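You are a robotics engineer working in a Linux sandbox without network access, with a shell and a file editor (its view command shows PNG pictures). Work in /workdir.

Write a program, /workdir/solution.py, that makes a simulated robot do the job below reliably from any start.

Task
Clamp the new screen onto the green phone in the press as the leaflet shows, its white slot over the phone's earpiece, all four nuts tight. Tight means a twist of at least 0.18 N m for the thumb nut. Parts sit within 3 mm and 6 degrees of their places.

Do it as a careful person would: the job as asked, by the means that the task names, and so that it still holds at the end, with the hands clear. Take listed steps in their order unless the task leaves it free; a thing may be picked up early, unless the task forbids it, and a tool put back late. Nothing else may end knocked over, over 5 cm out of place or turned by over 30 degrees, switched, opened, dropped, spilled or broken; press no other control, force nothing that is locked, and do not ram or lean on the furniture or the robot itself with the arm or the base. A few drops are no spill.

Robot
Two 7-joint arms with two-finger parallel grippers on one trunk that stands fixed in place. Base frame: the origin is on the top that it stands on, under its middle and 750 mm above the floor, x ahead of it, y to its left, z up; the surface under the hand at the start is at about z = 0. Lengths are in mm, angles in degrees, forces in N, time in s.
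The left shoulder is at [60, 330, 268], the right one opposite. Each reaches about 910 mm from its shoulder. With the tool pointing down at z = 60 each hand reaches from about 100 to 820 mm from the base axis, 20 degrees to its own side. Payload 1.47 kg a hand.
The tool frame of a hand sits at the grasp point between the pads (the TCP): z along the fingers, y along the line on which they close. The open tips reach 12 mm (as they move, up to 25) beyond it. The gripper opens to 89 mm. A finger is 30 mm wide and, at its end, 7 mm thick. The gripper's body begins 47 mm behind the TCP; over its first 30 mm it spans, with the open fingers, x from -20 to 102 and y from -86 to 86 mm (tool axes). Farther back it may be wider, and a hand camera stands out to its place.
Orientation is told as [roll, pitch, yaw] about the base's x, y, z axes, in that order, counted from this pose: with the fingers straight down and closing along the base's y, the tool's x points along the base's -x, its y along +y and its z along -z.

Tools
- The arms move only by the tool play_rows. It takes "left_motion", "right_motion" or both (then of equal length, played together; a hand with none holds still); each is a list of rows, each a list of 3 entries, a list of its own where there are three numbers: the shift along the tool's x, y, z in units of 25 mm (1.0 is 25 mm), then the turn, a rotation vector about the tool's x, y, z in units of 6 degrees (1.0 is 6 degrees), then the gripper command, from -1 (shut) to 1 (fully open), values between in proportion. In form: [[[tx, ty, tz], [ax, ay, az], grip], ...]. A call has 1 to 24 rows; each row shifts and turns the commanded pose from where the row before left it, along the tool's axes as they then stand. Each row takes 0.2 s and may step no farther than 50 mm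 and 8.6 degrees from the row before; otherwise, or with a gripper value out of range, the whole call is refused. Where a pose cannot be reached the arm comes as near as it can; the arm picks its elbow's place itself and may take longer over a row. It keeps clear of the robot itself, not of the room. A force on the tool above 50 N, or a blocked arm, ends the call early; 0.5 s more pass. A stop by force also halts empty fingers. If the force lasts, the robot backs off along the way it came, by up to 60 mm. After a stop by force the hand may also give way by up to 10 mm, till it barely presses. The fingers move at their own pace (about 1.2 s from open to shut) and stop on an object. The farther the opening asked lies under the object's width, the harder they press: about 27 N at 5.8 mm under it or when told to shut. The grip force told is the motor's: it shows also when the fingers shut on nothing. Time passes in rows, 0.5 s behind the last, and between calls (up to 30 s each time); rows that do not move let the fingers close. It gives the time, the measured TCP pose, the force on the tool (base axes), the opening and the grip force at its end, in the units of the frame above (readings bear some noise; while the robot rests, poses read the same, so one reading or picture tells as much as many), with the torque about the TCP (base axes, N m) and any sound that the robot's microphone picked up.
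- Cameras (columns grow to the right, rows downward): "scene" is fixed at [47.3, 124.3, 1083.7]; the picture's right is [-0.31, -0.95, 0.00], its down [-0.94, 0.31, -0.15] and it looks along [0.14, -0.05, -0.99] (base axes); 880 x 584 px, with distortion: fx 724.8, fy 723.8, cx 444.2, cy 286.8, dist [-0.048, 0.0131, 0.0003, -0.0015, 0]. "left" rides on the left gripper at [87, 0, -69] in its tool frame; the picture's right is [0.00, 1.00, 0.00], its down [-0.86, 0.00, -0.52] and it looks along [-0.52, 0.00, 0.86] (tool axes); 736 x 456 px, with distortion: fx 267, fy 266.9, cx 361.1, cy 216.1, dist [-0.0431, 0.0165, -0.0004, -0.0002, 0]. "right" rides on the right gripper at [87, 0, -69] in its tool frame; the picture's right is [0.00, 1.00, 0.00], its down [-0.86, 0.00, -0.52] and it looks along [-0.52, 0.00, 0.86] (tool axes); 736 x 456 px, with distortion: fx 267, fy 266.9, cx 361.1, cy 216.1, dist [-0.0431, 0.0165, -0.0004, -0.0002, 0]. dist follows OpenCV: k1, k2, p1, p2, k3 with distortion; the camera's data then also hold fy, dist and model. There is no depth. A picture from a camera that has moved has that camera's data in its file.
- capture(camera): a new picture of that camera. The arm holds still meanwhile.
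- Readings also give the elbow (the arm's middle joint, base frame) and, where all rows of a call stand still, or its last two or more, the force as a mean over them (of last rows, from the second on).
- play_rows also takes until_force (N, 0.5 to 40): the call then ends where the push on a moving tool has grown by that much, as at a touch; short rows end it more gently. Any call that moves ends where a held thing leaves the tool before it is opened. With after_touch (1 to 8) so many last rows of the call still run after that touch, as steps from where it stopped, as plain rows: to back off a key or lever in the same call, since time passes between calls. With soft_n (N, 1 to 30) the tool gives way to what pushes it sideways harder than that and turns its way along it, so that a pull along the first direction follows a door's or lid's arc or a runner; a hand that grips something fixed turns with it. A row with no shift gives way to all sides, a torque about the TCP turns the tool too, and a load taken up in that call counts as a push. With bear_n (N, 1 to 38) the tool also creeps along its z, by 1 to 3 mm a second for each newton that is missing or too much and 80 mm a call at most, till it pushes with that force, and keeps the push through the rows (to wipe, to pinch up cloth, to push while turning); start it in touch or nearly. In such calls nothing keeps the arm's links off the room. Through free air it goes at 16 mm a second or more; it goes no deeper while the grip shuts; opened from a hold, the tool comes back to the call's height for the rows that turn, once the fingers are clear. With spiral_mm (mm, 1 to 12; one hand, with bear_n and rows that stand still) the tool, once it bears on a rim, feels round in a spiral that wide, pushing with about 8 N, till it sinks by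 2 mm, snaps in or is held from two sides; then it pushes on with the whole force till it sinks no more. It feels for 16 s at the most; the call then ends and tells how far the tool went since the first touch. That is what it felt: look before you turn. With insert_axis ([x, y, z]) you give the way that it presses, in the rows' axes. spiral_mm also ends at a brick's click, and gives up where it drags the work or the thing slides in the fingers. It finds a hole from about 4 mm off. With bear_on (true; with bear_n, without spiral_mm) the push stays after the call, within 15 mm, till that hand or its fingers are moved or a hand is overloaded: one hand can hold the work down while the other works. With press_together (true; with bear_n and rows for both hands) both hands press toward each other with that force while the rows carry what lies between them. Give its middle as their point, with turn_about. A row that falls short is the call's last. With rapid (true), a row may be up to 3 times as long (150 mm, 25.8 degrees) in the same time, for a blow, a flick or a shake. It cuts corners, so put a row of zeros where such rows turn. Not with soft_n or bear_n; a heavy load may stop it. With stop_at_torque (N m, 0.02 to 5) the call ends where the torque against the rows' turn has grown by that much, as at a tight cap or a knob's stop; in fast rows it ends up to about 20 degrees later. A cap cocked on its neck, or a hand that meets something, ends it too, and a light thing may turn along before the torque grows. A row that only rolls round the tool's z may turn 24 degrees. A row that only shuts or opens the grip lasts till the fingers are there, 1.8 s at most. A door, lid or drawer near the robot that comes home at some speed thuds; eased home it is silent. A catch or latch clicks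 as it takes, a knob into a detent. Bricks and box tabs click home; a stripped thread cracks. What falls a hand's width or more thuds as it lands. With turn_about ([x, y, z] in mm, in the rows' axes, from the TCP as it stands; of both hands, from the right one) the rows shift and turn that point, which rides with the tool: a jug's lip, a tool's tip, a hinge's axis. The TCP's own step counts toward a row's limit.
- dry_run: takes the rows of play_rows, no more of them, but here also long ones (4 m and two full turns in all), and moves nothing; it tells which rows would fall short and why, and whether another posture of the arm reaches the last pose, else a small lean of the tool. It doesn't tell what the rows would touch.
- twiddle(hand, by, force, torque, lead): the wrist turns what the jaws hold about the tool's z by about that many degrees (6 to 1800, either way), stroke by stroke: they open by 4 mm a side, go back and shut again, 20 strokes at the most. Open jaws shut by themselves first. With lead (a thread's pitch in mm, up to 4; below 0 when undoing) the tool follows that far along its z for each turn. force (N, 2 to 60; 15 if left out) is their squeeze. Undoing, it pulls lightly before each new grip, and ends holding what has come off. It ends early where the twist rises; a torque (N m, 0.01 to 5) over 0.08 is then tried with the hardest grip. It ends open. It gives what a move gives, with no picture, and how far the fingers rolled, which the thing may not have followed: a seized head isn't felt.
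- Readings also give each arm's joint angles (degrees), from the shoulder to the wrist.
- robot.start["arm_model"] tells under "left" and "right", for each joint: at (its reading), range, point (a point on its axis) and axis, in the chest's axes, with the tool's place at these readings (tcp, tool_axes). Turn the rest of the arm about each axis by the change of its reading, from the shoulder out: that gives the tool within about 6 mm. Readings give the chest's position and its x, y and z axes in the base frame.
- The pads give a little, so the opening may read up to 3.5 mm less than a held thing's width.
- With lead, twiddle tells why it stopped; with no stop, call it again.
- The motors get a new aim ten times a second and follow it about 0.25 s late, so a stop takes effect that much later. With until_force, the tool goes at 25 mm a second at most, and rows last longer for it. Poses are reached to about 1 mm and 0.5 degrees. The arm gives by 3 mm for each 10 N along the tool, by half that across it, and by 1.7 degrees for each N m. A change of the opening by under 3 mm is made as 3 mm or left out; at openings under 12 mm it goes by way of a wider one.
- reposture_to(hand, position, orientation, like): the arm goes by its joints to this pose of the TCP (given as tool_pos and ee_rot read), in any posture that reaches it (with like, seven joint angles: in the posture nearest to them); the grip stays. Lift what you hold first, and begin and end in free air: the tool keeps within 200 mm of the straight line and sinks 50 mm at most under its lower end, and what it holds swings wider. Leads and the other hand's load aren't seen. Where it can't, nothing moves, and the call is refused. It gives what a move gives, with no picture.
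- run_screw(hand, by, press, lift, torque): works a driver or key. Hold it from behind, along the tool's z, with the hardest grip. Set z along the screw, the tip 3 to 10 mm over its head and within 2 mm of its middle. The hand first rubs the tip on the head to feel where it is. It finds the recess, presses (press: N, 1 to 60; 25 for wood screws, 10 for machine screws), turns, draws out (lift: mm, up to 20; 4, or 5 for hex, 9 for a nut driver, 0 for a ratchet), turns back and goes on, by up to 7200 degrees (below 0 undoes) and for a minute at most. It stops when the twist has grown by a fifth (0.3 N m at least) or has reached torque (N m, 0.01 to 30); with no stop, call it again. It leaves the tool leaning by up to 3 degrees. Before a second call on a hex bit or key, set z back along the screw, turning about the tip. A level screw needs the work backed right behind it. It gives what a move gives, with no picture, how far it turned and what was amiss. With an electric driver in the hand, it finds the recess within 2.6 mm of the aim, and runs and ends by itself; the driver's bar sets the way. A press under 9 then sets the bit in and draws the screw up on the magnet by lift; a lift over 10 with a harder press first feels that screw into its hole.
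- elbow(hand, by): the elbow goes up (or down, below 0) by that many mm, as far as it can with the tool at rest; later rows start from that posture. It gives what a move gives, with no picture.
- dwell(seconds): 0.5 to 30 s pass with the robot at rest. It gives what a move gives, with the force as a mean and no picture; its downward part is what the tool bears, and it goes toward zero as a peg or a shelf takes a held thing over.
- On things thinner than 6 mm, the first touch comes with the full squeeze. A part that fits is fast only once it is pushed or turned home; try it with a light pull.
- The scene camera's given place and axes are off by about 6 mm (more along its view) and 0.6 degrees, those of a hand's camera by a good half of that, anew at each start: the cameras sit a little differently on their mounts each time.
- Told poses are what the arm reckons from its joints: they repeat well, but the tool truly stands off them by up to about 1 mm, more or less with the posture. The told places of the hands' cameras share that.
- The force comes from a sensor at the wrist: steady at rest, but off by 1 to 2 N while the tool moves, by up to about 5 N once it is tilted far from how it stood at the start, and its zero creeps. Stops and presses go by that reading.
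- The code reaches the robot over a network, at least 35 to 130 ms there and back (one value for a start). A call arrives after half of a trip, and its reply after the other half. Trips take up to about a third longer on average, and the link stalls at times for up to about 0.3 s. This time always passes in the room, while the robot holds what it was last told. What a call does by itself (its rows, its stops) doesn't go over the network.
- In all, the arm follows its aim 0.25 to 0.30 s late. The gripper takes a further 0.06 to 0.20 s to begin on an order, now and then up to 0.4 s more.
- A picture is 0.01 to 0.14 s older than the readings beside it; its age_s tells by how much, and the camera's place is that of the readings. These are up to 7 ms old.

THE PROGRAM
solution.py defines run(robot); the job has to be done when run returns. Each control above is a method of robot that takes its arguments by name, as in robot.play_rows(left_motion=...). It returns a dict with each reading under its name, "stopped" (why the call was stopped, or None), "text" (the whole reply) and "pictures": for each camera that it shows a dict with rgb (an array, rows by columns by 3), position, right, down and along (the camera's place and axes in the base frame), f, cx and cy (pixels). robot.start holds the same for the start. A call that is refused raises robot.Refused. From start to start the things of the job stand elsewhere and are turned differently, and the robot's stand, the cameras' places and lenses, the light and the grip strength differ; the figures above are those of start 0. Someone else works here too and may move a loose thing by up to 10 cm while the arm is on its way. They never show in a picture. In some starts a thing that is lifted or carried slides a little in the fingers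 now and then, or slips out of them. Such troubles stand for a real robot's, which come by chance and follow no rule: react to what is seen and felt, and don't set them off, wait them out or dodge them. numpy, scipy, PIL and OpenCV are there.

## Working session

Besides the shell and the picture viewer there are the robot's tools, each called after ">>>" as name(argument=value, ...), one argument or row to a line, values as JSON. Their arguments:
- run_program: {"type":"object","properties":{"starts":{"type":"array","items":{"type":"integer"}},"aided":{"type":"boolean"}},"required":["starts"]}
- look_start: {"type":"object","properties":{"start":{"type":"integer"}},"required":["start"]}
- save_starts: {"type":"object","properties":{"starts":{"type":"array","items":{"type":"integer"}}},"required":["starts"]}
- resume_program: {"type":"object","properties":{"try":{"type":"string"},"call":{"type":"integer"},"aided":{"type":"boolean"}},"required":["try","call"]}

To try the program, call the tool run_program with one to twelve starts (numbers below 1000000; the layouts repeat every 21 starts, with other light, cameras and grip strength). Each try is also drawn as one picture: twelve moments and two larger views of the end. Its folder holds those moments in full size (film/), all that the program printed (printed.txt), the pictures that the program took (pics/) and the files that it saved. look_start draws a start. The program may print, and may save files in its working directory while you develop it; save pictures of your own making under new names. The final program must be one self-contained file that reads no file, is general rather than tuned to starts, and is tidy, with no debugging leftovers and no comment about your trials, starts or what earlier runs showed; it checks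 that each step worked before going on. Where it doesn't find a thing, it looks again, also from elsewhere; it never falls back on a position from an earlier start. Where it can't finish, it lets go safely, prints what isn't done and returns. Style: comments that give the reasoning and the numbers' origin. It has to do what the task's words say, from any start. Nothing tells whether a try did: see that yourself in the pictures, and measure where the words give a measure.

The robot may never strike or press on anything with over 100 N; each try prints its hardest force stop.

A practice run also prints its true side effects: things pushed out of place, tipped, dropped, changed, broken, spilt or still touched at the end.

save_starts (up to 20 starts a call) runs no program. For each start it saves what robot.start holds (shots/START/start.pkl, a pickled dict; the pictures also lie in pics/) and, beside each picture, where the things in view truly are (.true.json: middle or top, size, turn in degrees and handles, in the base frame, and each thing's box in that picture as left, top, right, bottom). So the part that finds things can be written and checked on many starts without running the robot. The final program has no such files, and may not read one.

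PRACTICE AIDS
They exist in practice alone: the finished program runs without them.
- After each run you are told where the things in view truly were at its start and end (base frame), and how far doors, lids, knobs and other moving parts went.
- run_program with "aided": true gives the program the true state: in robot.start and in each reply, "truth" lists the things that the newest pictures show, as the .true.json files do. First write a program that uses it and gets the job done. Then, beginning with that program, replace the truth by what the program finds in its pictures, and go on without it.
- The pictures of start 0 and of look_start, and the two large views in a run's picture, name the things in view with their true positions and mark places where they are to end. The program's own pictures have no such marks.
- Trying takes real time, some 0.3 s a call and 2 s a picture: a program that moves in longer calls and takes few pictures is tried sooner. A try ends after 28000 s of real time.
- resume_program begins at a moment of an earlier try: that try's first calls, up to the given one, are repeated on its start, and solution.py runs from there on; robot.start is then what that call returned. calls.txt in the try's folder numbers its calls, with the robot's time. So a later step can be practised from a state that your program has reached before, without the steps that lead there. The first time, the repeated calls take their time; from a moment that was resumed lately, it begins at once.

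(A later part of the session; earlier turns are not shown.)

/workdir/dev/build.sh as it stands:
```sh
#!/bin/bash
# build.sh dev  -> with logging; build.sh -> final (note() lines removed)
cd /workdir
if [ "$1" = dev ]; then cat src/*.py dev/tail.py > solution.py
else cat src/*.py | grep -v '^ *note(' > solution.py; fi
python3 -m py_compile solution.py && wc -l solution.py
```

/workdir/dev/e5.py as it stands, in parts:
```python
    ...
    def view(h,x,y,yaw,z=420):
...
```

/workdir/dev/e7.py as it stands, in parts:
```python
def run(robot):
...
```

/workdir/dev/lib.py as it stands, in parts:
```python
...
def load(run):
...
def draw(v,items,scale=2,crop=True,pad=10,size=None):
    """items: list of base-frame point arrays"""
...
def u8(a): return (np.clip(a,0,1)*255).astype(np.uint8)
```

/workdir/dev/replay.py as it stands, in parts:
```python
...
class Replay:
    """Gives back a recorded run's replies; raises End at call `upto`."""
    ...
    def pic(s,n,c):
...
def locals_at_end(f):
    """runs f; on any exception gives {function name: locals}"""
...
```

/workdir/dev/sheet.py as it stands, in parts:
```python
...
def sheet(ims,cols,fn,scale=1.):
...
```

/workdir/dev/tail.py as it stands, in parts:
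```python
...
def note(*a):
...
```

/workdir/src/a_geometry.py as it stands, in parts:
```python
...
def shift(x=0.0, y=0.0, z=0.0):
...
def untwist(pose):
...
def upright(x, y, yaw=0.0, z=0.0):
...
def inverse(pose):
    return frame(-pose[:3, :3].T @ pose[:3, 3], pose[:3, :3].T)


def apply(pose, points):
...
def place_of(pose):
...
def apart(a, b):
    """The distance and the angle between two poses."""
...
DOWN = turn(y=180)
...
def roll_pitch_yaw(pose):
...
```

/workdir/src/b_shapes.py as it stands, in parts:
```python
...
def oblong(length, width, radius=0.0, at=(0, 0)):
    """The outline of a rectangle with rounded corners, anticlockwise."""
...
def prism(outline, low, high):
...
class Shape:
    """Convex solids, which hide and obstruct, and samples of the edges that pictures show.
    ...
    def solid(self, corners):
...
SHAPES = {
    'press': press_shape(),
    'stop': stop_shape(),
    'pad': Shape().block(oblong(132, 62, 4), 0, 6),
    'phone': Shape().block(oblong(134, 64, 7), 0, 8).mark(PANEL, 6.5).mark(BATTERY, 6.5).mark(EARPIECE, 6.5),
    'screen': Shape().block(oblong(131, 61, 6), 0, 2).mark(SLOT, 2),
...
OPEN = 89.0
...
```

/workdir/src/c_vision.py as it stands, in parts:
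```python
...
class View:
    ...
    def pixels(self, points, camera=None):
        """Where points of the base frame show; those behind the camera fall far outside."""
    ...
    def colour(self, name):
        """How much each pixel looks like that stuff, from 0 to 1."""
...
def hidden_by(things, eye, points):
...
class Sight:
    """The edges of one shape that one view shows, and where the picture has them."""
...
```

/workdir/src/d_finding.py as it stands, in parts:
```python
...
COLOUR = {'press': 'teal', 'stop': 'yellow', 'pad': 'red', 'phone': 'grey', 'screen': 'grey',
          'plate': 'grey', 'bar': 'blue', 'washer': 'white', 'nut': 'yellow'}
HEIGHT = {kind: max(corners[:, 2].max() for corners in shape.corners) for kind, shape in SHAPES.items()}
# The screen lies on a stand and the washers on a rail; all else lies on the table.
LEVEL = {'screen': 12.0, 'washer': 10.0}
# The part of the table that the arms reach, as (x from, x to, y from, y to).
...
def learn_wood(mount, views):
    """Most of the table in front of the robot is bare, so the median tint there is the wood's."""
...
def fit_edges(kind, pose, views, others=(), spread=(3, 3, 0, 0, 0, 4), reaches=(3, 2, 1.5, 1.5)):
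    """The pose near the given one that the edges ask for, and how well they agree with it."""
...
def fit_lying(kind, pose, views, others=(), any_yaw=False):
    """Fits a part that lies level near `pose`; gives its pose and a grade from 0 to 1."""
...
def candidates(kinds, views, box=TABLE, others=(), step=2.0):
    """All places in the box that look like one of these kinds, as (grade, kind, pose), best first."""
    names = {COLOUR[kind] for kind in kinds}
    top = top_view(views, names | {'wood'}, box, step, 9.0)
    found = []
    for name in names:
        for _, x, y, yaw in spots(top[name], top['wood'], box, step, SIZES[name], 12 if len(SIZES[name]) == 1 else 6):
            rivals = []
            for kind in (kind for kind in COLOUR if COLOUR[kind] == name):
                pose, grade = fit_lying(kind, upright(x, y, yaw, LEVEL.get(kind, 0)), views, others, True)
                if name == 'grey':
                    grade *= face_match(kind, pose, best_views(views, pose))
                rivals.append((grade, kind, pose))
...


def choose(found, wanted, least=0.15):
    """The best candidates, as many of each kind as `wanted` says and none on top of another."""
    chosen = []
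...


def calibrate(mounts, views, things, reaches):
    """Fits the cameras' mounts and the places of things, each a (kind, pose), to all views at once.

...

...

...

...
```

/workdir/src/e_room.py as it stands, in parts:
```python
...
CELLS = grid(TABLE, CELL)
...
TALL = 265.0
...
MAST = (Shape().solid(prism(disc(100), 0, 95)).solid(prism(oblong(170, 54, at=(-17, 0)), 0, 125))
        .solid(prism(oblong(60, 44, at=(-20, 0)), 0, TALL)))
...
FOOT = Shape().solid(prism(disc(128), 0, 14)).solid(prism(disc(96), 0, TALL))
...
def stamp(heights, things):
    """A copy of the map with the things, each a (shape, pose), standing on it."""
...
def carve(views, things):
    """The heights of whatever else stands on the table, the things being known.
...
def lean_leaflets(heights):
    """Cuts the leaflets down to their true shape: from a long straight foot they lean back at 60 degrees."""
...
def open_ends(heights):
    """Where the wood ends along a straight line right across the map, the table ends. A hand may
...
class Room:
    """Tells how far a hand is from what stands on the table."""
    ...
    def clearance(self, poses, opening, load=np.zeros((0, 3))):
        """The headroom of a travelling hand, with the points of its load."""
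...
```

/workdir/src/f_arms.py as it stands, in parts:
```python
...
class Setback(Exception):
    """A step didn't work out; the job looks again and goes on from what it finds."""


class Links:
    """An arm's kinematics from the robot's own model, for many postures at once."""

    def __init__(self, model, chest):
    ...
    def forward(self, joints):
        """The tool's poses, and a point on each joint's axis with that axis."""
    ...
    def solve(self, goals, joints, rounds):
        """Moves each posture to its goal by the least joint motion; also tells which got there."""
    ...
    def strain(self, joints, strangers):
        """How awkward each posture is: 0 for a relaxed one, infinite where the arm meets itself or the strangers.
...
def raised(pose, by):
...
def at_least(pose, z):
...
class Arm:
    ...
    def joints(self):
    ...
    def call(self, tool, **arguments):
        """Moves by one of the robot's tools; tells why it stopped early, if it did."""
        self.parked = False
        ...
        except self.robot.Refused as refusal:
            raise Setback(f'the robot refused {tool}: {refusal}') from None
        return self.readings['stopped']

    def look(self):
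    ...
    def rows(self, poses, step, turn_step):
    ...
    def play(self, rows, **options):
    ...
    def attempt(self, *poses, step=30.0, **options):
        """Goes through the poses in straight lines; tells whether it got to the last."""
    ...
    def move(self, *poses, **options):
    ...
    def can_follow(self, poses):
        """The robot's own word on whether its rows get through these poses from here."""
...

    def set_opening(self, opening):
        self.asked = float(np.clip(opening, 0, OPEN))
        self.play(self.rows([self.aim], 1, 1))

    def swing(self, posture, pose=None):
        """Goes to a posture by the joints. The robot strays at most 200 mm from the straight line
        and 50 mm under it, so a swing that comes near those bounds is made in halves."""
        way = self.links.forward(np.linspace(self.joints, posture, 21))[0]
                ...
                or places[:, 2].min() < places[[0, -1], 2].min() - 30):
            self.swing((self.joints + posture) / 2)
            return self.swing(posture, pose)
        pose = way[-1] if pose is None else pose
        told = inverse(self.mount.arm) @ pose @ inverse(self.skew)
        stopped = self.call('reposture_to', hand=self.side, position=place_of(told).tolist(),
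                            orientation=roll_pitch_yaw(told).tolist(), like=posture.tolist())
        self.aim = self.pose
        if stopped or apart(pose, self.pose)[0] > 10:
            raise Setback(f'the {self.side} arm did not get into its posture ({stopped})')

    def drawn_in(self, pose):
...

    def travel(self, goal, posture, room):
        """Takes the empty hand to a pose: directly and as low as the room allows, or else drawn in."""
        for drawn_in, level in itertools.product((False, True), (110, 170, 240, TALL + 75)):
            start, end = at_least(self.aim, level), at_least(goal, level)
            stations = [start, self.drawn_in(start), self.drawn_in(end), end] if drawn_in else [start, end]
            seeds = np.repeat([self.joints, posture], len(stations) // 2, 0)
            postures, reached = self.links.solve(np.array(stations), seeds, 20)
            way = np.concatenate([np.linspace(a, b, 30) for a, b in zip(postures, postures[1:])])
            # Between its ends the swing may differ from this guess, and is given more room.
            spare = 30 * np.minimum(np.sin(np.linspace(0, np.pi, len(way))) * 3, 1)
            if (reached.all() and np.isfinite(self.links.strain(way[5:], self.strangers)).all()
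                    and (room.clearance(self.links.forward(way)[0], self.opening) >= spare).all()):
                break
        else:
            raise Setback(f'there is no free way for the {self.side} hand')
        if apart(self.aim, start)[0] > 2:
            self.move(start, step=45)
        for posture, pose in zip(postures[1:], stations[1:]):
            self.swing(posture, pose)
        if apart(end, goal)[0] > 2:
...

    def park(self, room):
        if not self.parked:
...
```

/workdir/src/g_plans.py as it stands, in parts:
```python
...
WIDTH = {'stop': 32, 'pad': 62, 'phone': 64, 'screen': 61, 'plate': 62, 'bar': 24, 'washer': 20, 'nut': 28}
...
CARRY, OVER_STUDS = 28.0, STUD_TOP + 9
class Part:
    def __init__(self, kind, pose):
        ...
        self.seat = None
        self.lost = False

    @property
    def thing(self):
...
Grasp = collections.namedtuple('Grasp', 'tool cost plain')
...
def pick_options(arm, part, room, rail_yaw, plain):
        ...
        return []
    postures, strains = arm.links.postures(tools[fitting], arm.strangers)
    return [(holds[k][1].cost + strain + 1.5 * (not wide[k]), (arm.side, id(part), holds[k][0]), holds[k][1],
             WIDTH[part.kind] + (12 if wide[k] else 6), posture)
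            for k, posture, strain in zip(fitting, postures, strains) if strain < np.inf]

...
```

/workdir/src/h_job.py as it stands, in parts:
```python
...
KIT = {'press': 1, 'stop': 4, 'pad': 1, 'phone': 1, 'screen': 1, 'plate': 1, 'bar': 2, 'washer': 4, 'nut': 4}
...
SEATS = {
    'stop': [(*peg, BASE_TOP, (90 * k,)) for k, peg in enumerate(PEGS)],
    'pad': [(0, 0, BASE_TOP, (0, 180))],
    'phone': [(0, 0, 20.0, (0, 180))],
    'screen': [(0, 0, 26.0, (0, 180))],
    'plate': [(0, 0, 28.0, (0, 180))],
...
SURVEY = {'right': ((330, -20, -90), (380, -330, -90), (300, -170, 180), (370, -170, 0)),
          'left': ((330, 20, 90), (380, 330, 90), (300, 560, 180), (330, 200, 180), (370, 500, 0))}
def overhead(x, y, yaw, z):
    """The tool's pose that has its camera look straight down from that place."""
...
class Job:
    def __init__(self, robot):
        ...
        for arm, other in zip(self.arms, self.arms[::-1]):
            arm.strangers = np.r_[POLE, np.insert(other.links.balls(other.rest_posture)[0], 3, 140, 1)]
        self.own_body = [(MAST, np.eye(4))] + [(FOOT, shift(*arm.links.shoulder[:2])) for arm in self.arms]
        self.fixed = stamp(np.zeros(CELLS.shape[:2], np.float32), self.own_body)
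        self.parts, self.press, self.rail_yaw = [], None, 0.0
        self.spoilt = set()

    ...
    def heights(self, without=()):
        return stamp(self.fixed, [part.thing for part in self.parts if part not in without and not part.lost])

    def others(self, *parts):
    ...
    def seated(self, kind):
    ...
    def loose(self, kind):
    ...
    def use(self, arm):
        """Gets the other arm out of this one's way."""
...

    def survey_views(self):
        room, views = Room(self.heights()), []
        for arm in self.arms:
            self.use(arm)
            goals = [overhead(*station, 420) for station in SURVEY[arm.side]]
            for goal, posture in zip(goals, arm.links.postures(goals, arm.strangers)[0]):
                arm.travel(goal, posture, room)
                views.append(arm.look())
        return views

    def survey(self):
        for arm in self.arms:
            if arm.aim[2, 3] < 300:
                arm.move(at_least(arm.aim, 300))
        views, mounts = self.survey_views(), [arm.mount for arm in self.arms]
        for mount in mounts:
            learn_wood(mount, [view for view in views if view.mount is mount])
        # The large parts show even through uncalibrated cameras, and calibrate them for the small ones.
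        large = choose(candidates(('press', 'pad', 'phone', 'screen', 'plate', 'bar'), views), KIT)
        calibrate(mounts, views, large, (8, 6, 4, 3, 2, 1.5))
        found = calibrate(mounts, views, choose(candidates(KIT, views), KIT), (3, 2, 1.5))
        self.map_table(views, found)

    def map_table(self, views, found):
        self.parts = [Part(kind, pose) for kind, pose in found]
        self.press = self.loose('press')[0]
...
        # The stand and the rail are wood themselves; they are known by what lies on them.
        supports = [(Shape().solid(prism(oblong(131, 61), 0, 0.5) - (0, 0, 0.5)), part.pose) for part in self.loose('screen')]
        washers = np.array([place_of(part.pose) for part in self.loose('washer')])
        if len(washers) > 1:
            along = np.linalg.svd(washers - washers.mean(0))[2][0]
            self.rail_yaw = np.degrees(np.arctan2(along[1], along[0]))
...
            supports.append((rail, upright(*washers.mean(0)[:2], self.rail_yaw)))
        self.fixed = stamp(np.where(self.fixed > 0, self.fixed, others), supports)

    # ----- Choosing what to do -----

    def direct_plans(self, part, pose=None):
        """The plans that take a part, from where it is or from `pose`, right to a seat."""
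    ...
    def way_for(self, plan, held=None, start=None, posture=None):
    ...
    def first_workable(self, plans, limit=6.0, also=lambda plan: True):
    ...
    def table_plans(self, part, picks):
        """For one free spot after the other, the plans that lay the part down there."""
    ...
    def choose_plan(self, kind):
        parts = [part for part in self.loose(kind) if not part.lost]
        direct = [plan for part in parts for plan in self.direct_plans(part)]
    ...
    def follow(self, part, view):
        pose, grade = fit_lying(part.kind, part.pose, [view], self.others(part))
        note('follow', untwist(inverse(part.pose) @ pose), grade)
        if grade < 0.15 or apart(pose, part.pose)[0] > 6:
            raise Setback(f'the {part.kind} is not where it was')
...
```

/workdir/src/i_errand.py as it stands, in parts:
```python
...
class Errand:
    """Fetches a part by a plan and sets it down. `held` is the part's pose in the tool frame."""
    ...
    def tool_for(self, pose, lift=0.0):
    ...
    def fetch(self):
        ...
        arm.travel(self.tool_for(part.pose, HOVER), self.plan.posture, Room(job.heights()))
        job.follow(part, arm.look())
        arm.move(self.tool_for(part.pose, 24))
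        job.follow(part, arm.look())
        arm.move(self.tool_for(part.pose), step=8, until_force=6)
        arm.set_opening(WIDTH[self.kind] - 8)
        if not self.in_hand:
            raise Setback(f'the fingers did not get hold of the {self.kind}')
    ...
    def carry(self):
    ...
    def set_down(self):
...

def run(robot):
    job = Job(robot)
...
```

```bash
cd /workdir; python3 - <<'E'
s=open('src/f_arms.py').read()
a=s.index("    def travel(self");b=s.index("    def park(self")
new='''    def travel(self, goal, posture, room):
        """Takes the empty hand to a pose: directly and as low as the room allows, or else drawn in."""
        for level, drawn_in in ((110, 0), (170, 0), (110, 1), (170, 1), (240, 1), (TALL + 75, 0), (TALL + 75, 1)):
            start, end = at_least(self.aim, level), at_least(goal, level)
            stations = [start, self.drawn_in(start), self.drawn_in(end), end] if drawn_in else [start, end]
            seeds = np.repeat([self.joints, posture], len(stations) // 2, 0)
            postures, reached = self.links.solve(np.array(stations), seeds, 20)
            way = np.concatenate([np.linspace(a, b, 30) for a, b in zip(postures, postures[1:])])
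            # Between its ends the swing may differ from this guess, and is given more room.
            spare = 30 * np.minimum(np.sin(np.linspace(0, np.pi, len(way))) * 5, 1)
            if (reached.all() and np.isfinite(self.links.strain(way[5:], self.strangers)).all()
                    and (room.clearance(self.links.forward(way)[0], self.opening) >= spare).all()):
                if apart(self.aim, start)[0] > 2:
                    self.attempt(start, step=45)
                if all(map(self.swing, postures[1:], stations[1:])):
                    return self.move(goal, step=45) if apart(end, goal)[0] > 2 else None
        raise Setback(f'there is no free way for the {self.side} hand')

'''
s=s[:a]+new+s[b:]
s=s.replace('''        """Goes to a posture by the joints. The robot strays at most 200 mm from the straight line
        and 50 mm under it, so a swing that comes near those bounds is made in halves."""''','''        """Goes to a posture by the joints, unless the robot refuses. It strays at most 200 mm from the
        straight line and 50 mm under it, so a swing that comes near those bounds is made in halves."""''')
s=s.replace('''            self.swing((self.joints + posture) / 2)
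            return self.swing(posture, pose)''','''            return self.swing((self.joints + posture) / 2) and self.swing(posture, pose)''')
s=s.replace('''        stopped = self.call('reposture_to', hand=self.side, position=place_of(told).tolist(),
                            orientation=roll_pitch_yaw(told).tolist(), like=posture.tolist())
        self.aim = self.pose
        if stopped or apart(pose, self.pose)[0] > 10:
            raise Setback(f'the {self.side} arm did not get into its posture ({stopped})')
''','''        stopped = self.call('reposture_to', hand=self.side, position=place_of(told).tolist(),
                            orientation=roll_pitch_yaw(told).tolist(), like=posture.tolist())
        self.aim = self.pose
        return not stopped and apart(pose, self.pose)[0] < 10
''')
s=s.replace('''        """Moves by one of the robot's tools; tells why it stopped early, if it did."""''','''        """Moves by one of the robot's tools; tells why it stopped early or was refused, if so."""''')
s=s.replace('''            raise Setback(f'the robot refused {tool}: {refusal}') from None
''','''            self.readings['stopped'] = f'refused: {refusal}'
''')
open('src/f_arms.py','w').write(s)
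E
dev/build.sh dev
```

```text
1638 solution.py
```

>>> run_program(
  starts=[0],
  aided=true,
)

```text
start 0: the program ran to its end; ended at 56 s after 28 calls; force stops 0; side effects: none; picture: runs/018_start0/film.png
truly, at the start (base frame, mm): press base middle [397.0, 226.0, 32.0], turned -5.0 degrees; corner stop middle [88.0, 110.0, 10.0], turned 123.0 degrees; corner stop middle [187.0, 290.0, 10.0], turned -121.0 degrees; corner stop middle [317.0, 479.0, 10.0], turned -166.0 degrees; corner stop middle [203.0, 222.0, 10.0], turned -112.0 degrees; silicone pad middle [440.0, 57.0, 3.0], turned -71.0 degrees; screenless phone middle [202.0, 449.0, 4.0], turned -115.0 degrees; new screen middle [354.0, 380.0, 13.0], turned -90.0 degrees; press plate middle [504.0, 427.0, 5.0], turned 178.0 degrees; clamp bar middle [287.0, 52.0, 6.0], turned 159.0 degrees; clamp bar middle [160.0, -99.0, 6.0], turned 131.0 degrees; thick washer middle [242.0, -97.0, 12.0], turned -90.0 degrees; thick washer middle [292.0, -97.0, 12.0], turned -90.0 degrees; thick washer middle [342.0, -97.0, 12.0], turned -90.0 degrees; thick washer middle [392.0, -97.0, 12.0], turned -90.0 degrees; thumb nut middle [451.0, -81.0, 8.0], turned 16.0 degrees
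truly, at the end (base frame, mm): press base middle [397.0, 226.0, 32.0], turned -5.0 degrees; corner stop middle [88.0, 110.0, 10.0], turned 123.0 degrees; corner stop middle [187.0, 290.0, 10.0], turned -121.0 degrees; corner stop middle [317.0, 479.0, 10.0], turned -166.0 degrees; corner stop middle [203.0, 222.0, 10.0], turned -112.0 degrees; silicone pad middle [440.0, 57.0, 3.0], turned -71.0 degrees; screenless phone middle [202.0, 449.0, 4.0], turned -115.0 degrees; new screen middle [354.0, 380.0, 13.0], turned -90.0 degrees; press plate middle [504.0, 427.0, 5.0], turned 178.0 degrees; clamp bar middle [287.0, 52.0, 6.0], turned 159.0 degrees; clamp bar middle [160.0, -99.0, 6.0], turned 131.0 degrees; thick washer middle [242.0, -97.0, 12.0], turned -90.0 degrees; thick washer middle [292.0, -97.0, 12.0], turned -90.0 degrees; thick washer middle [342.0, -97.0, 12.0], turned -90.0 degrees; thick washer middle [392.0, -97.0, 12.0], turned -90.0 degrees; thumb nut middle [451.0, -81.0, 8.0], turned 16.0 degrees
CRASH   File "solution.py", line 1459, in follow
    raise Setback(f'the {part.kind} is not where it was')
<run_path>.Setback: the stop is not where it was
```

```bash
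cd /workdir; cat runs/018_start0/notes.txt | cut -c1-200 | grep -v '^    '
```

```text
22 PLAN stop left [311 468 0.00] 0 1.5 [-29 -7.0 -0.82 165 -0.26 22 -15.3]
26 follow [0.45 0.02 0.00 0.00 0.00 -0.47] 0.43
28 follow [3.6 0.26 0.00 0.00 0.00 0.06] 0.04
Traceback (most recent call last):
  File "solution.py", line 1632, in run
  File "solution.py", line 1590, in run
  File "solution.py", line 1505, in fetch
  File "solution.py", line 1459, in follow
<run_path>.Setback: the stop is not where it was

cpu 12
```

```bash
cd /workdir; python3 dev/calls.py 018 23 30 | cut -c1-250; cd dev; python3 - <<'E'
from replay import *
r=Replay('018');print([ (i,[t['centre'] for t in r.log[i-1][2]['truth'] if 'stop' in t['name']]) for i in (26,28)])
sheet([r.pic(i,'left') for i in (26,28)],2,'/workdir/pics/s.png',1)
E
```

```text
23 play_rows l {'left_motion': 1} t 50.1 [408.9, 500.4, 314.7] [0.0, 31.1, 0.1] w 43.6 0.0 F [0.2, 0.3, -0.1] 
24 reposture_to l {'position': [311.5, 476.6, 110.0], 'orientation': [0.1, -0.0, -165.4], 'like': [-29.5, -24.4, -0.8, 161.9, -0.5, 42.5, -15.1]} t 54.3 [311.5, 476.6, 110.0] [0.4, 0.0, -165.4] w 43.6 0.1 F [0.0, 0.0, 0.0] 
25 play_rows l {'left_motion': 1} t 55.1 [311.5, 476.7, 104.5] [-0.1, 0.2, -165.4] w 43.6 0.0 F [0.1, 0.1, -0.2] 
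26 capture {'camera': 'left'} 
27 play_rows l {'left_motion': 2} t 56.2 [311.1, 477.4, 52.0] [0.0, 0.0, -165.9] w 43.6 0.0 F [-0.1, 0.0, -0.1] 
28 capture {'camera': 'left'} 
[(26, [[88.0, 110.0, 10.0], [187.0, 290.0, 10.0], [317.0, 479.0, 10.0], [203.0, 222.0, 10.0]]), (28, [[88.0, 110.0, 10.0], [187.0, 290.0, 10.0], [317.0, 479.0, 10.0], [203.0, 222.0, 10.0]])]
```

View /workdir/pics/s.png

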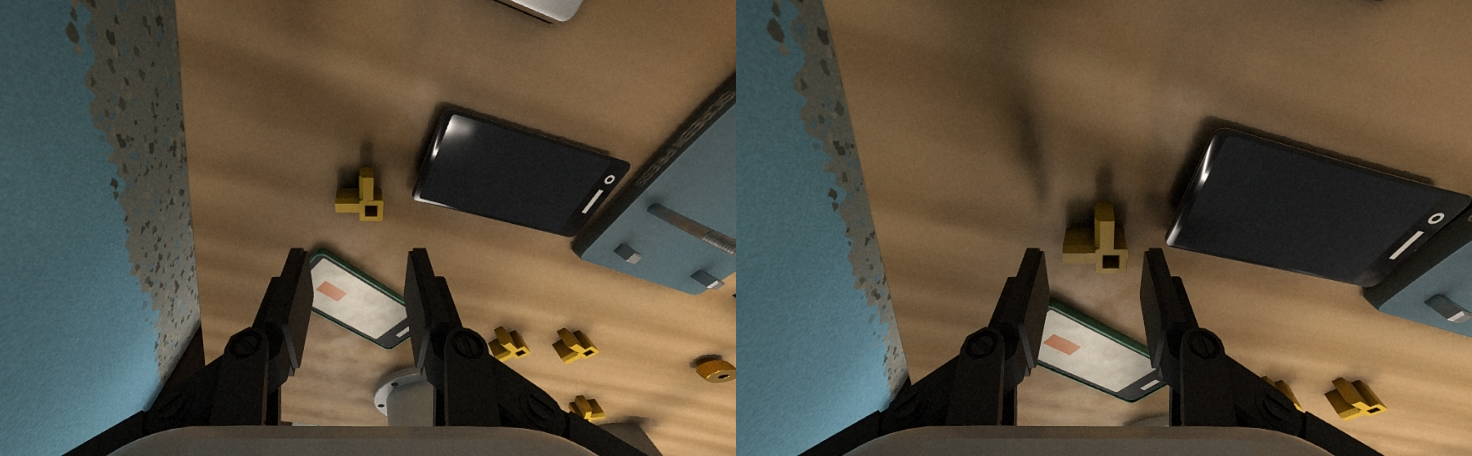

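```bash
cd /workdir/dev; python3 - <<'E'
from replay import *
L=locals_at_end(lambda:run(Replay('018')))
f=L['follow'];v=f['view'];p=f['part'];j=f['self']
S=Sight(v,SHAPES['stop'],p.pose);uv=v.pixels(place_of(p.pose)).astype(int);sl=np.s_[uv[1]-70:uv[1]+50,uv[0]-70:uv[0]+50]
up=lambda a:cv2.resize(a[sl],None,fx=3,fy=3,interpolation=cv2.INTER_NEAREST)
ims=[up(u8((v.rgb/255)**.6)),up(np.dstack([u8(v.colour('yellow'))]*3)),up(np.dstack([u8(v.colour('wood'))]*3)),draw(v,[apply(p.pose,S.points)],4,size=360)]
sheet(ims,4,'/workdir/pics/s.png',1)
for re in ((3,2,1.5,1.5),(6,4,3,2,1.5)):
    q,a=fit_edges('stop',p.pose,[v],reaches=re);print(untwist(inverse(p.pose)@q),a)
t=v.tints-v.mount.wood
for x,y in ((345,238),(368,225),(385,248),(350,215),(300,150)):print(v.rgb[y-2:y+3,x-2:x+3].mean((0,1)),t[y-2:y+3,x-2:x+3].mean((0,1)))
E
```

```text
ended by Setback the stop is not where it was
[ 0.26  0.11  0.    0.    0.   -0.33] 0.8373983739837398
[ 0.26  0.12  0.    0.    0.   -0.33] 0.8373983739837398
[40.08 26.4   2.64] [ 0.17 -0.23 -2.99]
[117.6   92.88  43.68] [ 0.01 -0.75 -0.88]
[63.56 47.32 17.28] [ 0.09 -0.37 -2.18]
[21.6  16.84  8.44] [-0.25  0.4  -3.42]
[56.44 44.52 28.36] [-0.04  0.01 -2.12]
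```

View /workdir/pics/s.png

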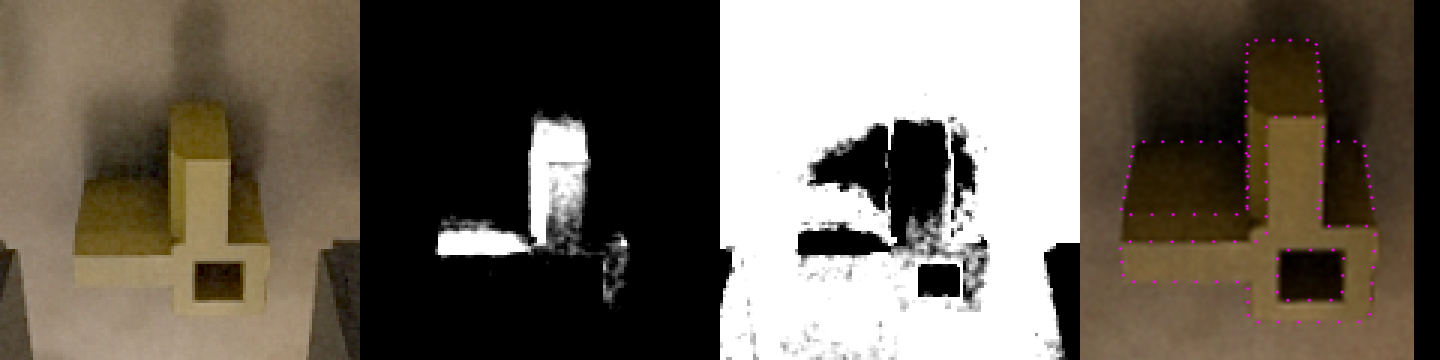

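```bash
cd /workdir; python3 - <<'E'
s=open('src/h_job.py').read()
s=s.replace('''        pose, grade = fit_lying(part.kind, part.pose, [view], self.others(part))
''','''        pose, grade = fit_edges(part.kind, part.pose, [view], self.others(part),
                                (2, 2, 0, 0, 0, 0 if part.kind in ('nut', 'washer') else 3), (6, 4, 3, 2, 1.5, 1.5))
''').replace("if grade < 0.15 or apart","if grade < 0.3 or apart")
open('src/h_job.py','w').write(s)
E
dev/build.sh dev
```

```text
1639 solution.py
```

>>> run_program(
  starts=[0],
  aided=true,
)

```text
start 0: the program ran to its end; ended at 57 s after 28 calls; force stops 0; side effects: none; picture: runs/019_start0/film.png
truly, at the start (base frame, mm): press base middle [397.0, 226.0, 32.0], turned -5.0 degrees; corner stop middle [88.0, 110.0, 10.0], turned 123.0 degrees; corner stop middle [187.0, 290.0, 10.0], turned -121.0 degrees; corner stop middle [317.0, 479.0, 10.0], turned -166.0 degrees; corner stop middle [203.0, 222.0, 10.0], turned -112.0 degrees; silicone pad middle [440.0, 57.0, 3.0], turned -71.0 degrees; screenless phone middle [202.0, 449.0, 4.0], turned -115.0 degrees; new screen middle [354.0, 380.0, 13.0], turned -90.0 degrees; press plate middle [504.0, 427.0, 5.0], turned 178.0 degrees; clamp bar middle [287.0, 52.0, 6.0], turned 159.0 degrees; clamp bar middle [160.0, -99.0, 6.0], turned 131.0 degrees; thick washer middle [242.0, -97.0, 12.0], turned -90.0 degrees; thick washer middle [292.0, -97.0, 12.0], turned -90.0 degrees; thick washer middle [342.0, -97.0, 12.0], turned -90.0 degrees; thick washer middle [392.0, -97.0, 12.0], turned -90.0 degrees; thumb nut middle [451.0, -81.0, 8.0], turned 16.0 degrees
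truly, at the end (base frame, mm): press base middle [397.0, 226.0, 32.0], turned -5.0 degrees; corner stop middle [88.0, 110.0, 10.0], turned 123.0 degrees; corner stop middle [187.0, 290.0, 10.0], turned -121.0 degrees; corner stop middle [362.0, 515.0, 10.0], turned -163.0 degrees; corner stop middle [203.0, 222.0, 10.0], turned -112.0 degrees; silicone pad middle [440.0, 57.0, 3.0], turned -71.0 degrees; screenless phone middle [202.0, 449.0, 4.0], turned -115.0 degrees; new screen middle [354.0, 380.0, 13.0], turned -90.0 degrees; press plate middle [504.0, 427.0, 5.0], turned 178.0 degrees; clamp bar middle [287.0, 52.0, 6.0], turned 159.0 degrees; clamp bar middle [160.0, -99.0, 6.0], turned 131.0 degrees; thick washer middle [242.0, -97.0, 12.0], turned -90.0 degrees; thick washer middle [292.0, -97.0, 12.0], turned -90.0 degrees; thick washer middle [342.0, -97.0, 12.0], turned -90.0 degrees; thick washer middle [392.0, -97.0, 12.0], turned -90.0 degrees; thumb nut middle [451.0, -81.0, 8.0], turned 16.0 degrees
CRASH   File "solution.py", line 1460, in follow
    raise Setback(f'the {part.kind} is not where it was')
<run_path>.Setback: the stop is not where it was
```

```bash
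cd /workdir; cat runs/019_start0/notes.txt | cut -c1-170 | grep -v '^    '
```

```text
22 PLAN stop left [310 468 0.00] 0 1.5 [-30 -7.1 -0.82 165 -0.27 22 -15.4]
26 follow [0.52 0.53 0.00 0.00 0.00 -0.33] 0.96
28 follow [-0.01 0.01 0.00 0.00 0.00 0.01] 0.01
Traceback (most recent call last):
  File "solution.py", line 1633, in run
  File "solution.py", line 1591, in run
  File "solution.py", line 1506, in fetch
  File "solution.py", line 1460, in follow
<run_path>.Setback: the stop is not where it was

cpu 13
```

```bash
cd /workdir; python3 - <<'E'
s=open('src/d_finding.py').read()
a=s.index("def choose(");b=s.index("def calibrate(")
s=s[:a]+'''def choose(found, wanted, standing=(), least=0.15):
    """The best candidates, as many of each kind as `wanted` says, and none on another or on a standing thing."""
    chosen = []
    for grade, kind, pose in sorted(found, key=lambda entry: entry[1] != 'press'):
        above = place_of(pose)[None] * (1, 1, 0)
        if (grade > least and sum(kind == taken for taken, _ in chosen) < wanted[kind] and not hidden_by(
                [*standing, *((SHAPES[k], p) for k, p in chosen)], above[0] + (0, 0, 500), above + (0, 0, 0.5)).any()):
            chosen.append((kind, pose))
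    return chosen


'''+s[b:]
s=s.replace('''            for kind in (kind for kind in COLOUR if COLOUR[kind] == name):
                pose, grade = fit_lying(kind, upright(x, y, yaw, LEVEL.get(kind, 0)), views, others, True)
''','''            for kind, level in ((kind, level) for kind in COLOUR if COLOUR[kind] == name for level in LEVELS.get(kind, (0,))):
                pose, grade = fit_lying(kind, upright(x, y, yaw, level), views, others, True)
''').replace('''# The screen lies on a stand and the washers on a rail; all else lies on the table.
LEVEL = {'screen': 12.0, 'washer': 10.0}''','''# The screen lies on a stand and the washers on a rail, unless they have fallen; all else lies on the table.
LEVELS = {'screen': (12.0, 0.0), 'washer': (10.0, 0.0)}''')
open('src/d_finding.py','w').write(s)

s=open('src/h_job.py').read()
a=s.index("    def survey_views(self");b=s.index("    # ----- Choosing what to do")
s=s[:a]+'''    def survey_views(self):
        room, views = Room(self.heights()), []
        for arm in sorted(self.arms, key=lambda arm: arm.parked):
            self.use(arm)
            arm.set_opening(OPEN)
            goals = [overhead(*station, 420) for station in SURVEY[arm.side]]
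            for goal, posture in zip(goals, arm.links.postures(goals, arm.strangers)[0]):
                arm.travel(goal, posture, room)
                views.append(arm.look())
        return views

    def first_survey(self):
        for arm in self.arms:
            arm.move(at_least(arm.aim, TALL + 75))
        views, mounts = self.survey_views(), [arm.mount for arm in self.arms]
        for mount in mounts:
            learn_wood(mount, [view for view in views if view.mount is mount])
        # The large parts show even through uncalibrated cameras, and calibrate them for the small ones.
        large = choose(candidates(('press', 'pad', 'phone', 'screen', 'plate', 'bar'), views), KIT)
        calibrate(mounts, views, large, (8, 6, 4, 3, 2, 1.5))
        self.map_table(views, calibrate(mounts, views, choose(candidates(KIT, views), KIT), (3, 2, 1.5)))

    def survey(self):
        """Finds all anew that isn't on the press."""
        views = self.survey_views()
        self.parts = [part for part in self.parts if part.seat is not None]
        if self.parts:
            self.parts.append(self.press)
        wanted = {kind: count - sum(part.kind == kind for part in self.parts) for kind, count in KIT.items()}
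        found = candidates([kind for kind in KIT if wanted[kind]], views, others=self.others())
        self.map_table(views, choose(found, wanted, self.others()))

    def map_table(self, views, found):
        self.parts += [Part(kind, pose) for kind, pose in found]
        note('FOUND', ' '.join('%s(%.0f,%.0f,%.0f)' % (k, *place_of(p)) for k, p in found)[:109], len(found))
        self.press = self.loose('press')[0]
        # The stand and the rail are wood themselves; they are known by what lies on them, and remembered.
        for screen in (part for part in self.loose('screen') if part.pose[2, 3] > 5):
            self.supports['stand'] = Shape().solid(prism(oblong(131, 61), -0.5, 0)), screen.pose
        washers = np.array([place_of(part.pose) for part in self.loose('washer') if part.pose[2, 3] > 5])
        if len(washers) > 1 and 'rail' not in self.supports:
            along = np.linalg.svd(washers - washers.mean(0))[2][0]
            self.rail_yaw = np.degrees(np.arctan2(along[1], along[0]))
            rail = Shape().solid(prism(oblong(190, 22), 0, 4)).solid(prism(oblong(190, 12), 0, 7))
            self.supports['rail'] = rail, upright(*washers.mean(0)[:2], self.rail_yaw)
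        others = open_ends(lean_leaflets(carve(views, self.others())))
        self.fixed = stamp(np.where(self.own_body > 0, self.own_body, others), self.supports.values())

'''+s[b:]
s=s.replace('''        self.own_body = [(MAST, np.eye(4))] + [(FOOT, shift(*arm.links.shoulder[:2])) for arm in self.arms]
        self.fixed = stamp(np.zeros(CELLS.shape[:2], np.float32), self.own_body)
        self.parts, self.press, self.rail_yaw = [], None, 0.0
''','''        feet = [(FOOT, shift(*arm.links.shoulder[:2])) for arm in self.arms]
        self.fixed = self.own_body = stamp(np.zeros(CELLS.shape[:2], np.float32), [(MAST, np.eye(4)), *feet])
        self.parts, self.press, self.supports, self.rail_yaw = [], None, {}, 0.0
''')
s=s.replace(" and not part.lost]","]").replace("parts = [part for part in self.loose(kind) if not part.lost]","parts = self.loose(kind)")
open('src/h_job.py','w').write(s)
s=open('src/g_plans.py').read()
s=s.replace("        self.lost = False\n","").replace("(arm.side, id(part), holds[k][0])","(arm.side, spot, holds[k][0])")
s=s.replace("    postures, strains = arm.links.postures(tools[fitting], arm.strangers)\n","    postures, strains = arm.links.postures(tools[fitting], arm.strangers)\n    spot = tuple((place_of(part.pose) // 20).tolist())\n")
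open('src/g_plans.py','w').write(s)
s=open('src/f_arms.py').read()
s=s.replace('''    def set_opening(self, opening):
        self.asked = float(np.clip(opening, 0, OPEN))
        self.play(self.rows([self.aim], 1, 1))
''','''    def set_opening(self, opening):
        self.asked = float(np.clip(opening, 0, OPEN))
        if abs(self.opening - self.asked) > 1:
            self.play(self.rows([self.aim], 1, 1))
''')
s=s.replace('''    """A step didn't work out; the job looks again and goes on from what it finds."""
''','''    """A step didn't work out; the job looks again and goes on from what it finds."""


class OutOfReach(Setback):
    """The arm can't do what was planned; nothing has changed on the table."""
''').replace("raise Setback(f'there is no free way for","raise OutOfReach(f'there is no free way for")
open('src/f_arms.py','w').write(s)

s=open('src/i_errand.py').read()
s=s.replace('''        job.follow(part, arm.look())
        arm.move(self.tool_for(part.pose, 24))
''','''        job.follow(part, arm.look())
        way = job.way_for(self.plan)
        if way is None or not arm.can_follow([self.tool_for(part.pose), *way, self.tool_for(self.goal)]):
            raise OutOfReach(f'the {arm.side} arm could not carry the {self.kind} that way')
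        arm.move(self.tool_for(part.pose, 24))
''')
a=s.index("def run(robot)")
s=s[:a].rstrip()+'''

    def abandon(self):
        """Lays a part that is still held on the table, lets go and gets the hand clear."""
        job, arm, part = self.job, self.arm, self.part
        arm.aim = arm.pose
        if self.in_hand:
            arm.attempt(raised(arm.aim, max(OVER_STUDS - (arm.aim @ self.held)[2, 3], 0)))
            part.pose = arm.aim @ self.held
            pick = (0.0, (None,) * 3, Grasp(inverse(self.held), 0.0, False), WIDTH[self.kind] + 10, arm.joints)
            plan = next(filter(None, (job.first_workable(plans, np.inf) for plans in job.table_plans(part, {arm: [pick]}))), None)
            note('LAY DOWN', plan and place_of(plan.goal))
            if plan:
                self.plan = plan
                arm.attempt(*job.way_for(plan))
                arm.attempt(self.tool_for(plan.goal, -2), step=4, until_force=4)
        arm.set_opening(max(arm.asked, WIDTH[self.kind] + 10))
        arm.attempt(at_least(arm.aim, 110))


def run(robot):
    job = Job(robot)
    job.first_survey()
    setbacks = 0
    for kind in SEATS:
        while len(job.seated(kind)) < KIT[kind] and setbacks < 6:
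            plan = job.choose_plan(kind)
            if plan is None:
                note('NO PLAN', kind)
                return
            note('PLAN', kind, plan.arm.side, place_of(plan.part.pose), plan.seat, plan.cost, plan.posture)
            errand = Errand(job, plan)
            try:
                errand.fetch()
                errand.carry()
                errand.set_down()
            except OutOfReach as setback:
                note('SETBACK', setback)
                job.spoilt.add(plan.key)
                setbacks += 0.3
            except Setback as setback:
                note('SETBACK', setback)
                setbacks += 1
                errand.abandon()
                job.survey()
    for arm in job.arms:
        arm.park(Room(job.heights()))
'''
open('src/i_errand.py','w').write(s)
E
dev/build.sh dev
```

```text
1689 solution.py
```

>>> run_program(
  starts=[0],
  aided=true,
)

```text
start 0: the program ran to its end; ended at 163 s after 110 calls; force stops 0; side effects: none; picture: runs/020_start0/film.png
truly, at the start (base frame, mm): press base middle [397.0, 226.0, 32.0], turned -5.0 degrees; corner stop middle [88.0, 110.0, 10.0], turned 123.0 degrees; corner stop middle [187.0, 290.0, 10.0], turned -121.0 degrees; corner stop middle [317.0, 479.0, 10.0], turned -166.0 degrees; corner stop middle [203.0, 222.0, 10.0], turned -112.0 degrees; silicone pad middle [440.0, 57.0, 3.0], turned -71.0 degrees; screenless phone middle [202.0, 449.0, 4.0], turned -115.0 degrees; new screen middle [354.0, 380.0, 13.0], turned -90.0 degrees; press plate middle [504.0, 427.0, 5.0], turned 178.0 degrees; clamp bar middle [287.0, 52.0, 6.0], turned 159.0 degrees; clamp bar middle [160.0, -99.0, 6.0], turned 131.0 degrees; thick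 washer middle [242.0, -97.0, 12.0], turned -90.0 degrees; thick washer middle [292.0, -97.0, 12.0], turned -90.0 degrees; thick washer middle [342.0, -97.0, 12.0], turned -90.0 degrees; thick washer middle [392.0, -97.0, 12.0], turned -90.0 degrees; thumb nut middle [451.0, -81.0, 8.0], turned 16.0 degrees
truly, at the end (base frame, mm): press base middle [397.0, 226.0, 32.0], turned -5.0 degrees; corner stop middle [332.0, 263.0, 24.0], turned 86.0 degrees; corner stop middle [187.0, 290.0, 10.0], turned -121.0 degrees; corner stop middle [327.0, 199.0, 24.0], turned 175.0 degrees; corner stop middle [259.0, 140.0, 10.0], turned -113.0 degrees; silicone pad middle [440.0, 57.0, 3.0], turned -71.0 degrees; screenless phone middle [202.0, 449.0, 4.0], turned -115.0 degrees; new screen middle [352.0, 386.0, 13.0], turned -90.0 degrees; press plate middle [504.0, 427.0, 5.0], turned 178.0 degrees; clamp bar middle [287.0, 52.0, 6.0], turned 159.0 degrees; clamp bar middle [160.0, -99.0, 6.0], turned 131.0 degrees; thick washer middle [242.0, -97.0, 12.0], turned -90.0 degrees; thick washer middle [292.0, -97.0, 12.0], turned -90.0 degrees; thick washer middle [342.0, -97.0, 12.0], turned -90.0 degrees; thick washer middle [392.0, -97.0, 12.0], turned -90.0 degrees; thumb nut middle [451.0, -81.0, 8.0], turned 16.0 degrees
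CRASH 1140, in travel
    raise OutOfReach(f'there is no free way for the {self.side} hand')
<run_path>.OutOfReach: there is no free way for the right hand
```

```bash
cd /workdir; cat runs/020_start0/notes.txt | cut -c1-170 | grep -v '^    ' | head -150
```

```text
23 FOUND press(396,225,0) pad(439,56,0) screen(354,380,12) nut(205,39,0) nut(451,-82,0) nut(187,-212,0) bar(160,-100,0 19
23 PLAN stop left [311 468 0.00] 0 1.5 [-30 -7.0 -0.82 165 -0.27 22 -15.4]
27 follow [0.73 0.45 0.00 0.00 0.00 -0.39] 0.91
30 follow [0.01 0.24 0.00 0.00 0.00 -0.34] 0.85
33 follow [0.68 0.66 0.00 0.00 0.00 0.11] 0.73
35 held [0.58 0.09 -0.40 0.46 0.15 0.06] 0.87
35 press [0.45 0.11 0.21 0.00 0.00 -0.10] 0.21 0.86
37 held [0.57 0.10 -0.40 0.71 0.09 0.20] 0.89
37 press [-0.08 0.00 0.31 0.00 0.00 0.04] 0.52 0.71
37 miss [0.35 -0.76 16.6 0.04 -0.09 -0.03]
38 miss [-0.84 -0.50 13.5 0.14 -0.09 0.07]
39 down [0.08 -0.63 10.3 0.14 -0.09 0.07] [-0.20 -0.10 0.10] stopped in row 3 (left hand): the force on the tool changed by as much as was asked; the commanded pose now l
40 STOP play_rows 2 (left hand): it sank and bears again, or is held from two sides; the commanded pose is now the measured one
40 spiral [0.70 -0.06 -0.98 0.04 0.31 -0.43] [-1.5 0.15 5.4] stopped in row 2 (left hand): it sank and bears again, or is held from two sides; the commanded pose is now t
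43 placed [0.10 -0.16 -0.18 -0.13 -0.12 -0.73] 0.90
43 PLAN stop right [76 111 0.00] 3 1.8 [88 15.0 -0.64 136 0.34 29 54]
51 follow [-0.87 0.06 0.00 0.00 0.00 -0.20] 0.93
54 follow [-0.18 -0.05 0.00 0.00 0.00 -0.30] 0.85
57 follow [-0.60 0.94 0.00 0.00 0.00 0.10] 0.76
59 held [0.08 -0.03 -0.31 -0.18 0.65 -0.26] 0.92
59 press [-0.97 0.34 -0.39 0.00 0.00 0.13] 0.12 0.77
61 held [1.1 -0.06 0.64 -0.09 -0.76 -0.41] 0.93
61 press [0.42 -0.12 0.41 0.00 0.00 0.05] 0.53 0.70
61 miss [0.20 0.15 17.8 0.02 -0.20 -0.19]
62 miss [0.11 0.07 13.9 0.02 -0.20 -0.19]
63 down [0.04 -0.01 5.0 0.12 0.30 0.21] [0.10 0.80 0.00] stopped in row 6 (right hand): the force on the tool changed by as much as was asked; the commanded pose now l
64 STOP play_rows 2 (right hand): it sank and bears again, or is held from two sides; the commanded pose is now the measured one
64 spiral [0.20 -0.08 0.81 -0.68 0.40 -0.40] [-1.1 -0.68 7.1] stopped in row 2 (right hand): it sank and bears again, or is held from two sides; the commanded pose is now
67 placed [0.46 -0.27 -0.10 -0.01 0.12 0.14] 0.94
67 PLAN stop right [206 210 0.00] 2 2.6 [76 33 -0.01 106 0.01 41 8.0]
69 REFUSED reposture_to it found no way there; nothing moved
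71 REFUSED reposture_to it found no way there; nothing moved
74 REFUSED reposture_to it found no way there; nothing moved
77 REFUSED reposture_to it found no way there; nothing moved
77 SETBACK there is no free way for the right hand
77 PLAN stop right [206 210 0.00] None 0.88 [75 34 0.03 105 -0.03 41 98]
80 follow [0.05 -0.32 0.00 0.00 0.00 -0.01] 0.88
83 follow [0.11 0.75 0.00 0.00 0.00 0.24] 0.90
86 follow [0.41 -0.28 0.00 0.00 0.00 0.40] 0.76
87 SETBACK the right hand did not get where it should (None)
88 LAY DOWN [262 128 0.00]
107 REFUSED play_rows row 1 steps farther than a row can; nothing moved
109 REFUSED play_rows row 1 steps farther than a row can; nothing moved
Traceback (most recent call last):
  File "solution.py", line 1633, in run
  File "solution.py", line 1561, in carry
  File "solution.py", line 1089, in move
<run_path>.Setback: the right hand did not get where it should (None)

During handling of the above exception, another exception occurred:

Traceback (most recent call last):
  File "solution.py", line 1683, in run
  File "solution.py", line 1643, in run
  File "solution.py", line 1391, in survey
  File "solution.py", line 1370, in survey_views
  File "solution.py", line 1365, in use
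  File "solution.py", line 1144, in park
  File "solution.py", line 1140, in travel
<run_path>.OutOfReach: there is no free way for the right hand

cpu 17
```

```bash
cd /workdir; python3 dev/calls.py 020 84 92 q | cut -c1-250; python3 - <<'E'
import pickle
S,L=pickle.load(open('runs/020_start0/rec.pkl','rb'));last=None
for i,(n,k,r) in enumerate(L,1):
    if not isinstance(r,str):
        t=[t['centre'] for t in r.get('truth',[]) if t['name']=='new screen']
        if t and t!=last:print(i,n,t);last=t
E
python3 dev/calls.py 020 26 35 | cut -c1-200; sed -i 's/^    return frame(-pose\[:3, :3\].T @ pose\[:3, 3\], pose\[:3, :3\].T)/    return np.linalg.inv(pose)/' src/a_geometry.py; sed -i 's/rest_posture)\[0\], 3, 140, 1)/rest_posture)[0], 3, 152, 1)/' src/h_job.py
```

```text
84 play_rows r {'right_motion': 3, 'until_force': 6} t 123.6 [206.7, 219.2, 26.6] [0.1, 0.2, 157.7] w 44.8 0.1 F [0.3, 0.7, 0.1] q [75, 34, 0, 104, -1, 41, 98] 
85 play_rows r {'right_motion': 1} t 125.5 [206.6, 219.1, 26.6] [0.1, 0.2, 157.7] w 32.0 26.3 F [0.4, 0.6, 0.2] q [75, 34, 0, 104, -1, 41, 98] 
86 capture {'camera': 'right'} 
87 play_rows r {'right_motion': 5} t 127.4 [264.9, 139.1, 55.7] [0.0, 0.1, 157.2] w 32.0 26.3 F [0.3, 0.3, -0.5] q [67, 22, -1, 119, 0, 39, 89] 
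88 play_rows r {'right_motion': 2} t 128.4 [265.1, 138.6, 119.5] [0.1, 0.2, 157.3] w 32.0 26.4 F [0.3, 0.7, -0.8] q [67, 16, -1, 116, 0, 48, 89] 
89 play_rows r {'right_motion': 4} t 130.1 [261.9, 137.3, 53.6] [0.0, 0.2, 157.3] w 32.0 26.5 F [0.3, 0.5, -0.5] q [67, 22, 0, 119, 0, 39, 90] 
90 play_rows r {'right_motion': 9, 'until_force': 4} t 132.3 [262.9, 137.5, 26.5] [0.0, 0.2, 157.2] w 32.0 25.6 F [0.5, 0.4, 0.6] q [67, 26, 0, 120, 0, 35, 90] stopped in row 9 (right hand): the force on the tool changed by as muc
91 play_rows r {'right_motion': 1} t 133.5 [262.8, 137.5, 26.5] [0.0, 0.2, 157.2] w 42.0 0.1 F [0.5, 0.6, -0.1] q [67, 26, 0, 120, 0, 35, 90] 
92 play_rows r {'right_motion': 4} t 134.9 [263.2, 136.8, 140.8] [0.0, 0.2, 157.2] w 42.0 0.0 F [0.4, 0.3, -0.4] q [66, 13, 0, 116, 0, 51, 90] 
1 play_rows [[354.0, 380.0, 13.0]]
31 play_rows [[354.0, 380.0, 15.0]]
32 play_rows [[352.0, 386.0, 16.0]]
34 play_rows [[352.0, 386.0, 13.0]]
26 play_rows l {'left_motion': 1} t 58.1 [311.0, 477.2, 103.6] [0.2, 0.2, -165.5] w 43.6 0.1 F [-0.2, 0.1, 0.2] 
27 capture {'camera': 'left'} 
28 dry_run {'left_motion': 16} 
29 play_rows l {'left_motion': 2} t 59.4 [311.1, 476.4, 52.2] [0.2, 0.1, -165.5] w 43.6 0.1 F [0.1, -0.2, -0.1] 
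30 capture {'camera': 'left'} 
31 play_rows l {'left_motion': 3, 'until_force': 6} t 61.1 [311.6, 476.5, 28.6] [-0.2, 0.4, -166.0] w 43.6 0.1 F [-0.3, 0.0, 0.6] 
32 play_rows l {'left_motion': 1} t 63.0 [311.5, 476.4, 28.9] [-0.1, 0.4, -166.0] w 32.0 26.3 F [-0.2, 0.0, 0.2] 
33 capture {'camera': 'left'} 
34 play_rows l {'left_motion': 14} t 66.7 [322.4, 198.7, 101.4] [0.0, 0.5, 175.3] w 32.0 26.5 F [-0.1, 0.2, -0.1] 
35 capture {'camera': 'left'} 
```

```bash
cd /workdir/dev; python3 - <<'E'
from replay import *
r=Replay('020');print([[t for t in r.log[i-1][2]['truth'] if 'screen'==t['name'][-6:]] for i in (30,31,32,34)])
sheet([u8((r.pic(i,'left')[90:330,280:640]/255)**.6) for i in (30,33)],2,'/workdir/pics/s.png',2)
E
```

```text
[[{'name': 'new screen', 'centre': [354.0, 380.0, 13.0], 'size': [131.0, 61.0, 2.0], 'yaw': -90.0, 'tilt': 0, 'foot_top_z': [12.0, 14.0]}], [{'name': 'new screen', 'centre': [354.0, 380.0, 15.0], 'size': [131.0, 61.0, 2.0], 'yaw': -90.0, 'tilt': 6, 'foot_top_z': [11.0, 20.0]}], [{'name': 'new screen', 'centre': [352.0, 386.0, 16.0], 'size': [131.0, 61.0, 2.0], 'yaw': -90.0, 'tilt': 10, 'foot_top_z': [10.0, 23.0]}], [{'name': 'new screen', 'centre': [352.0, 386.0, 13.0], 'size': [131.0, 61.0, 2.0], 'yaw': -90.0, 'tilt': 0, 'foot_top_z': [12.0, 14.0]}]]
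```

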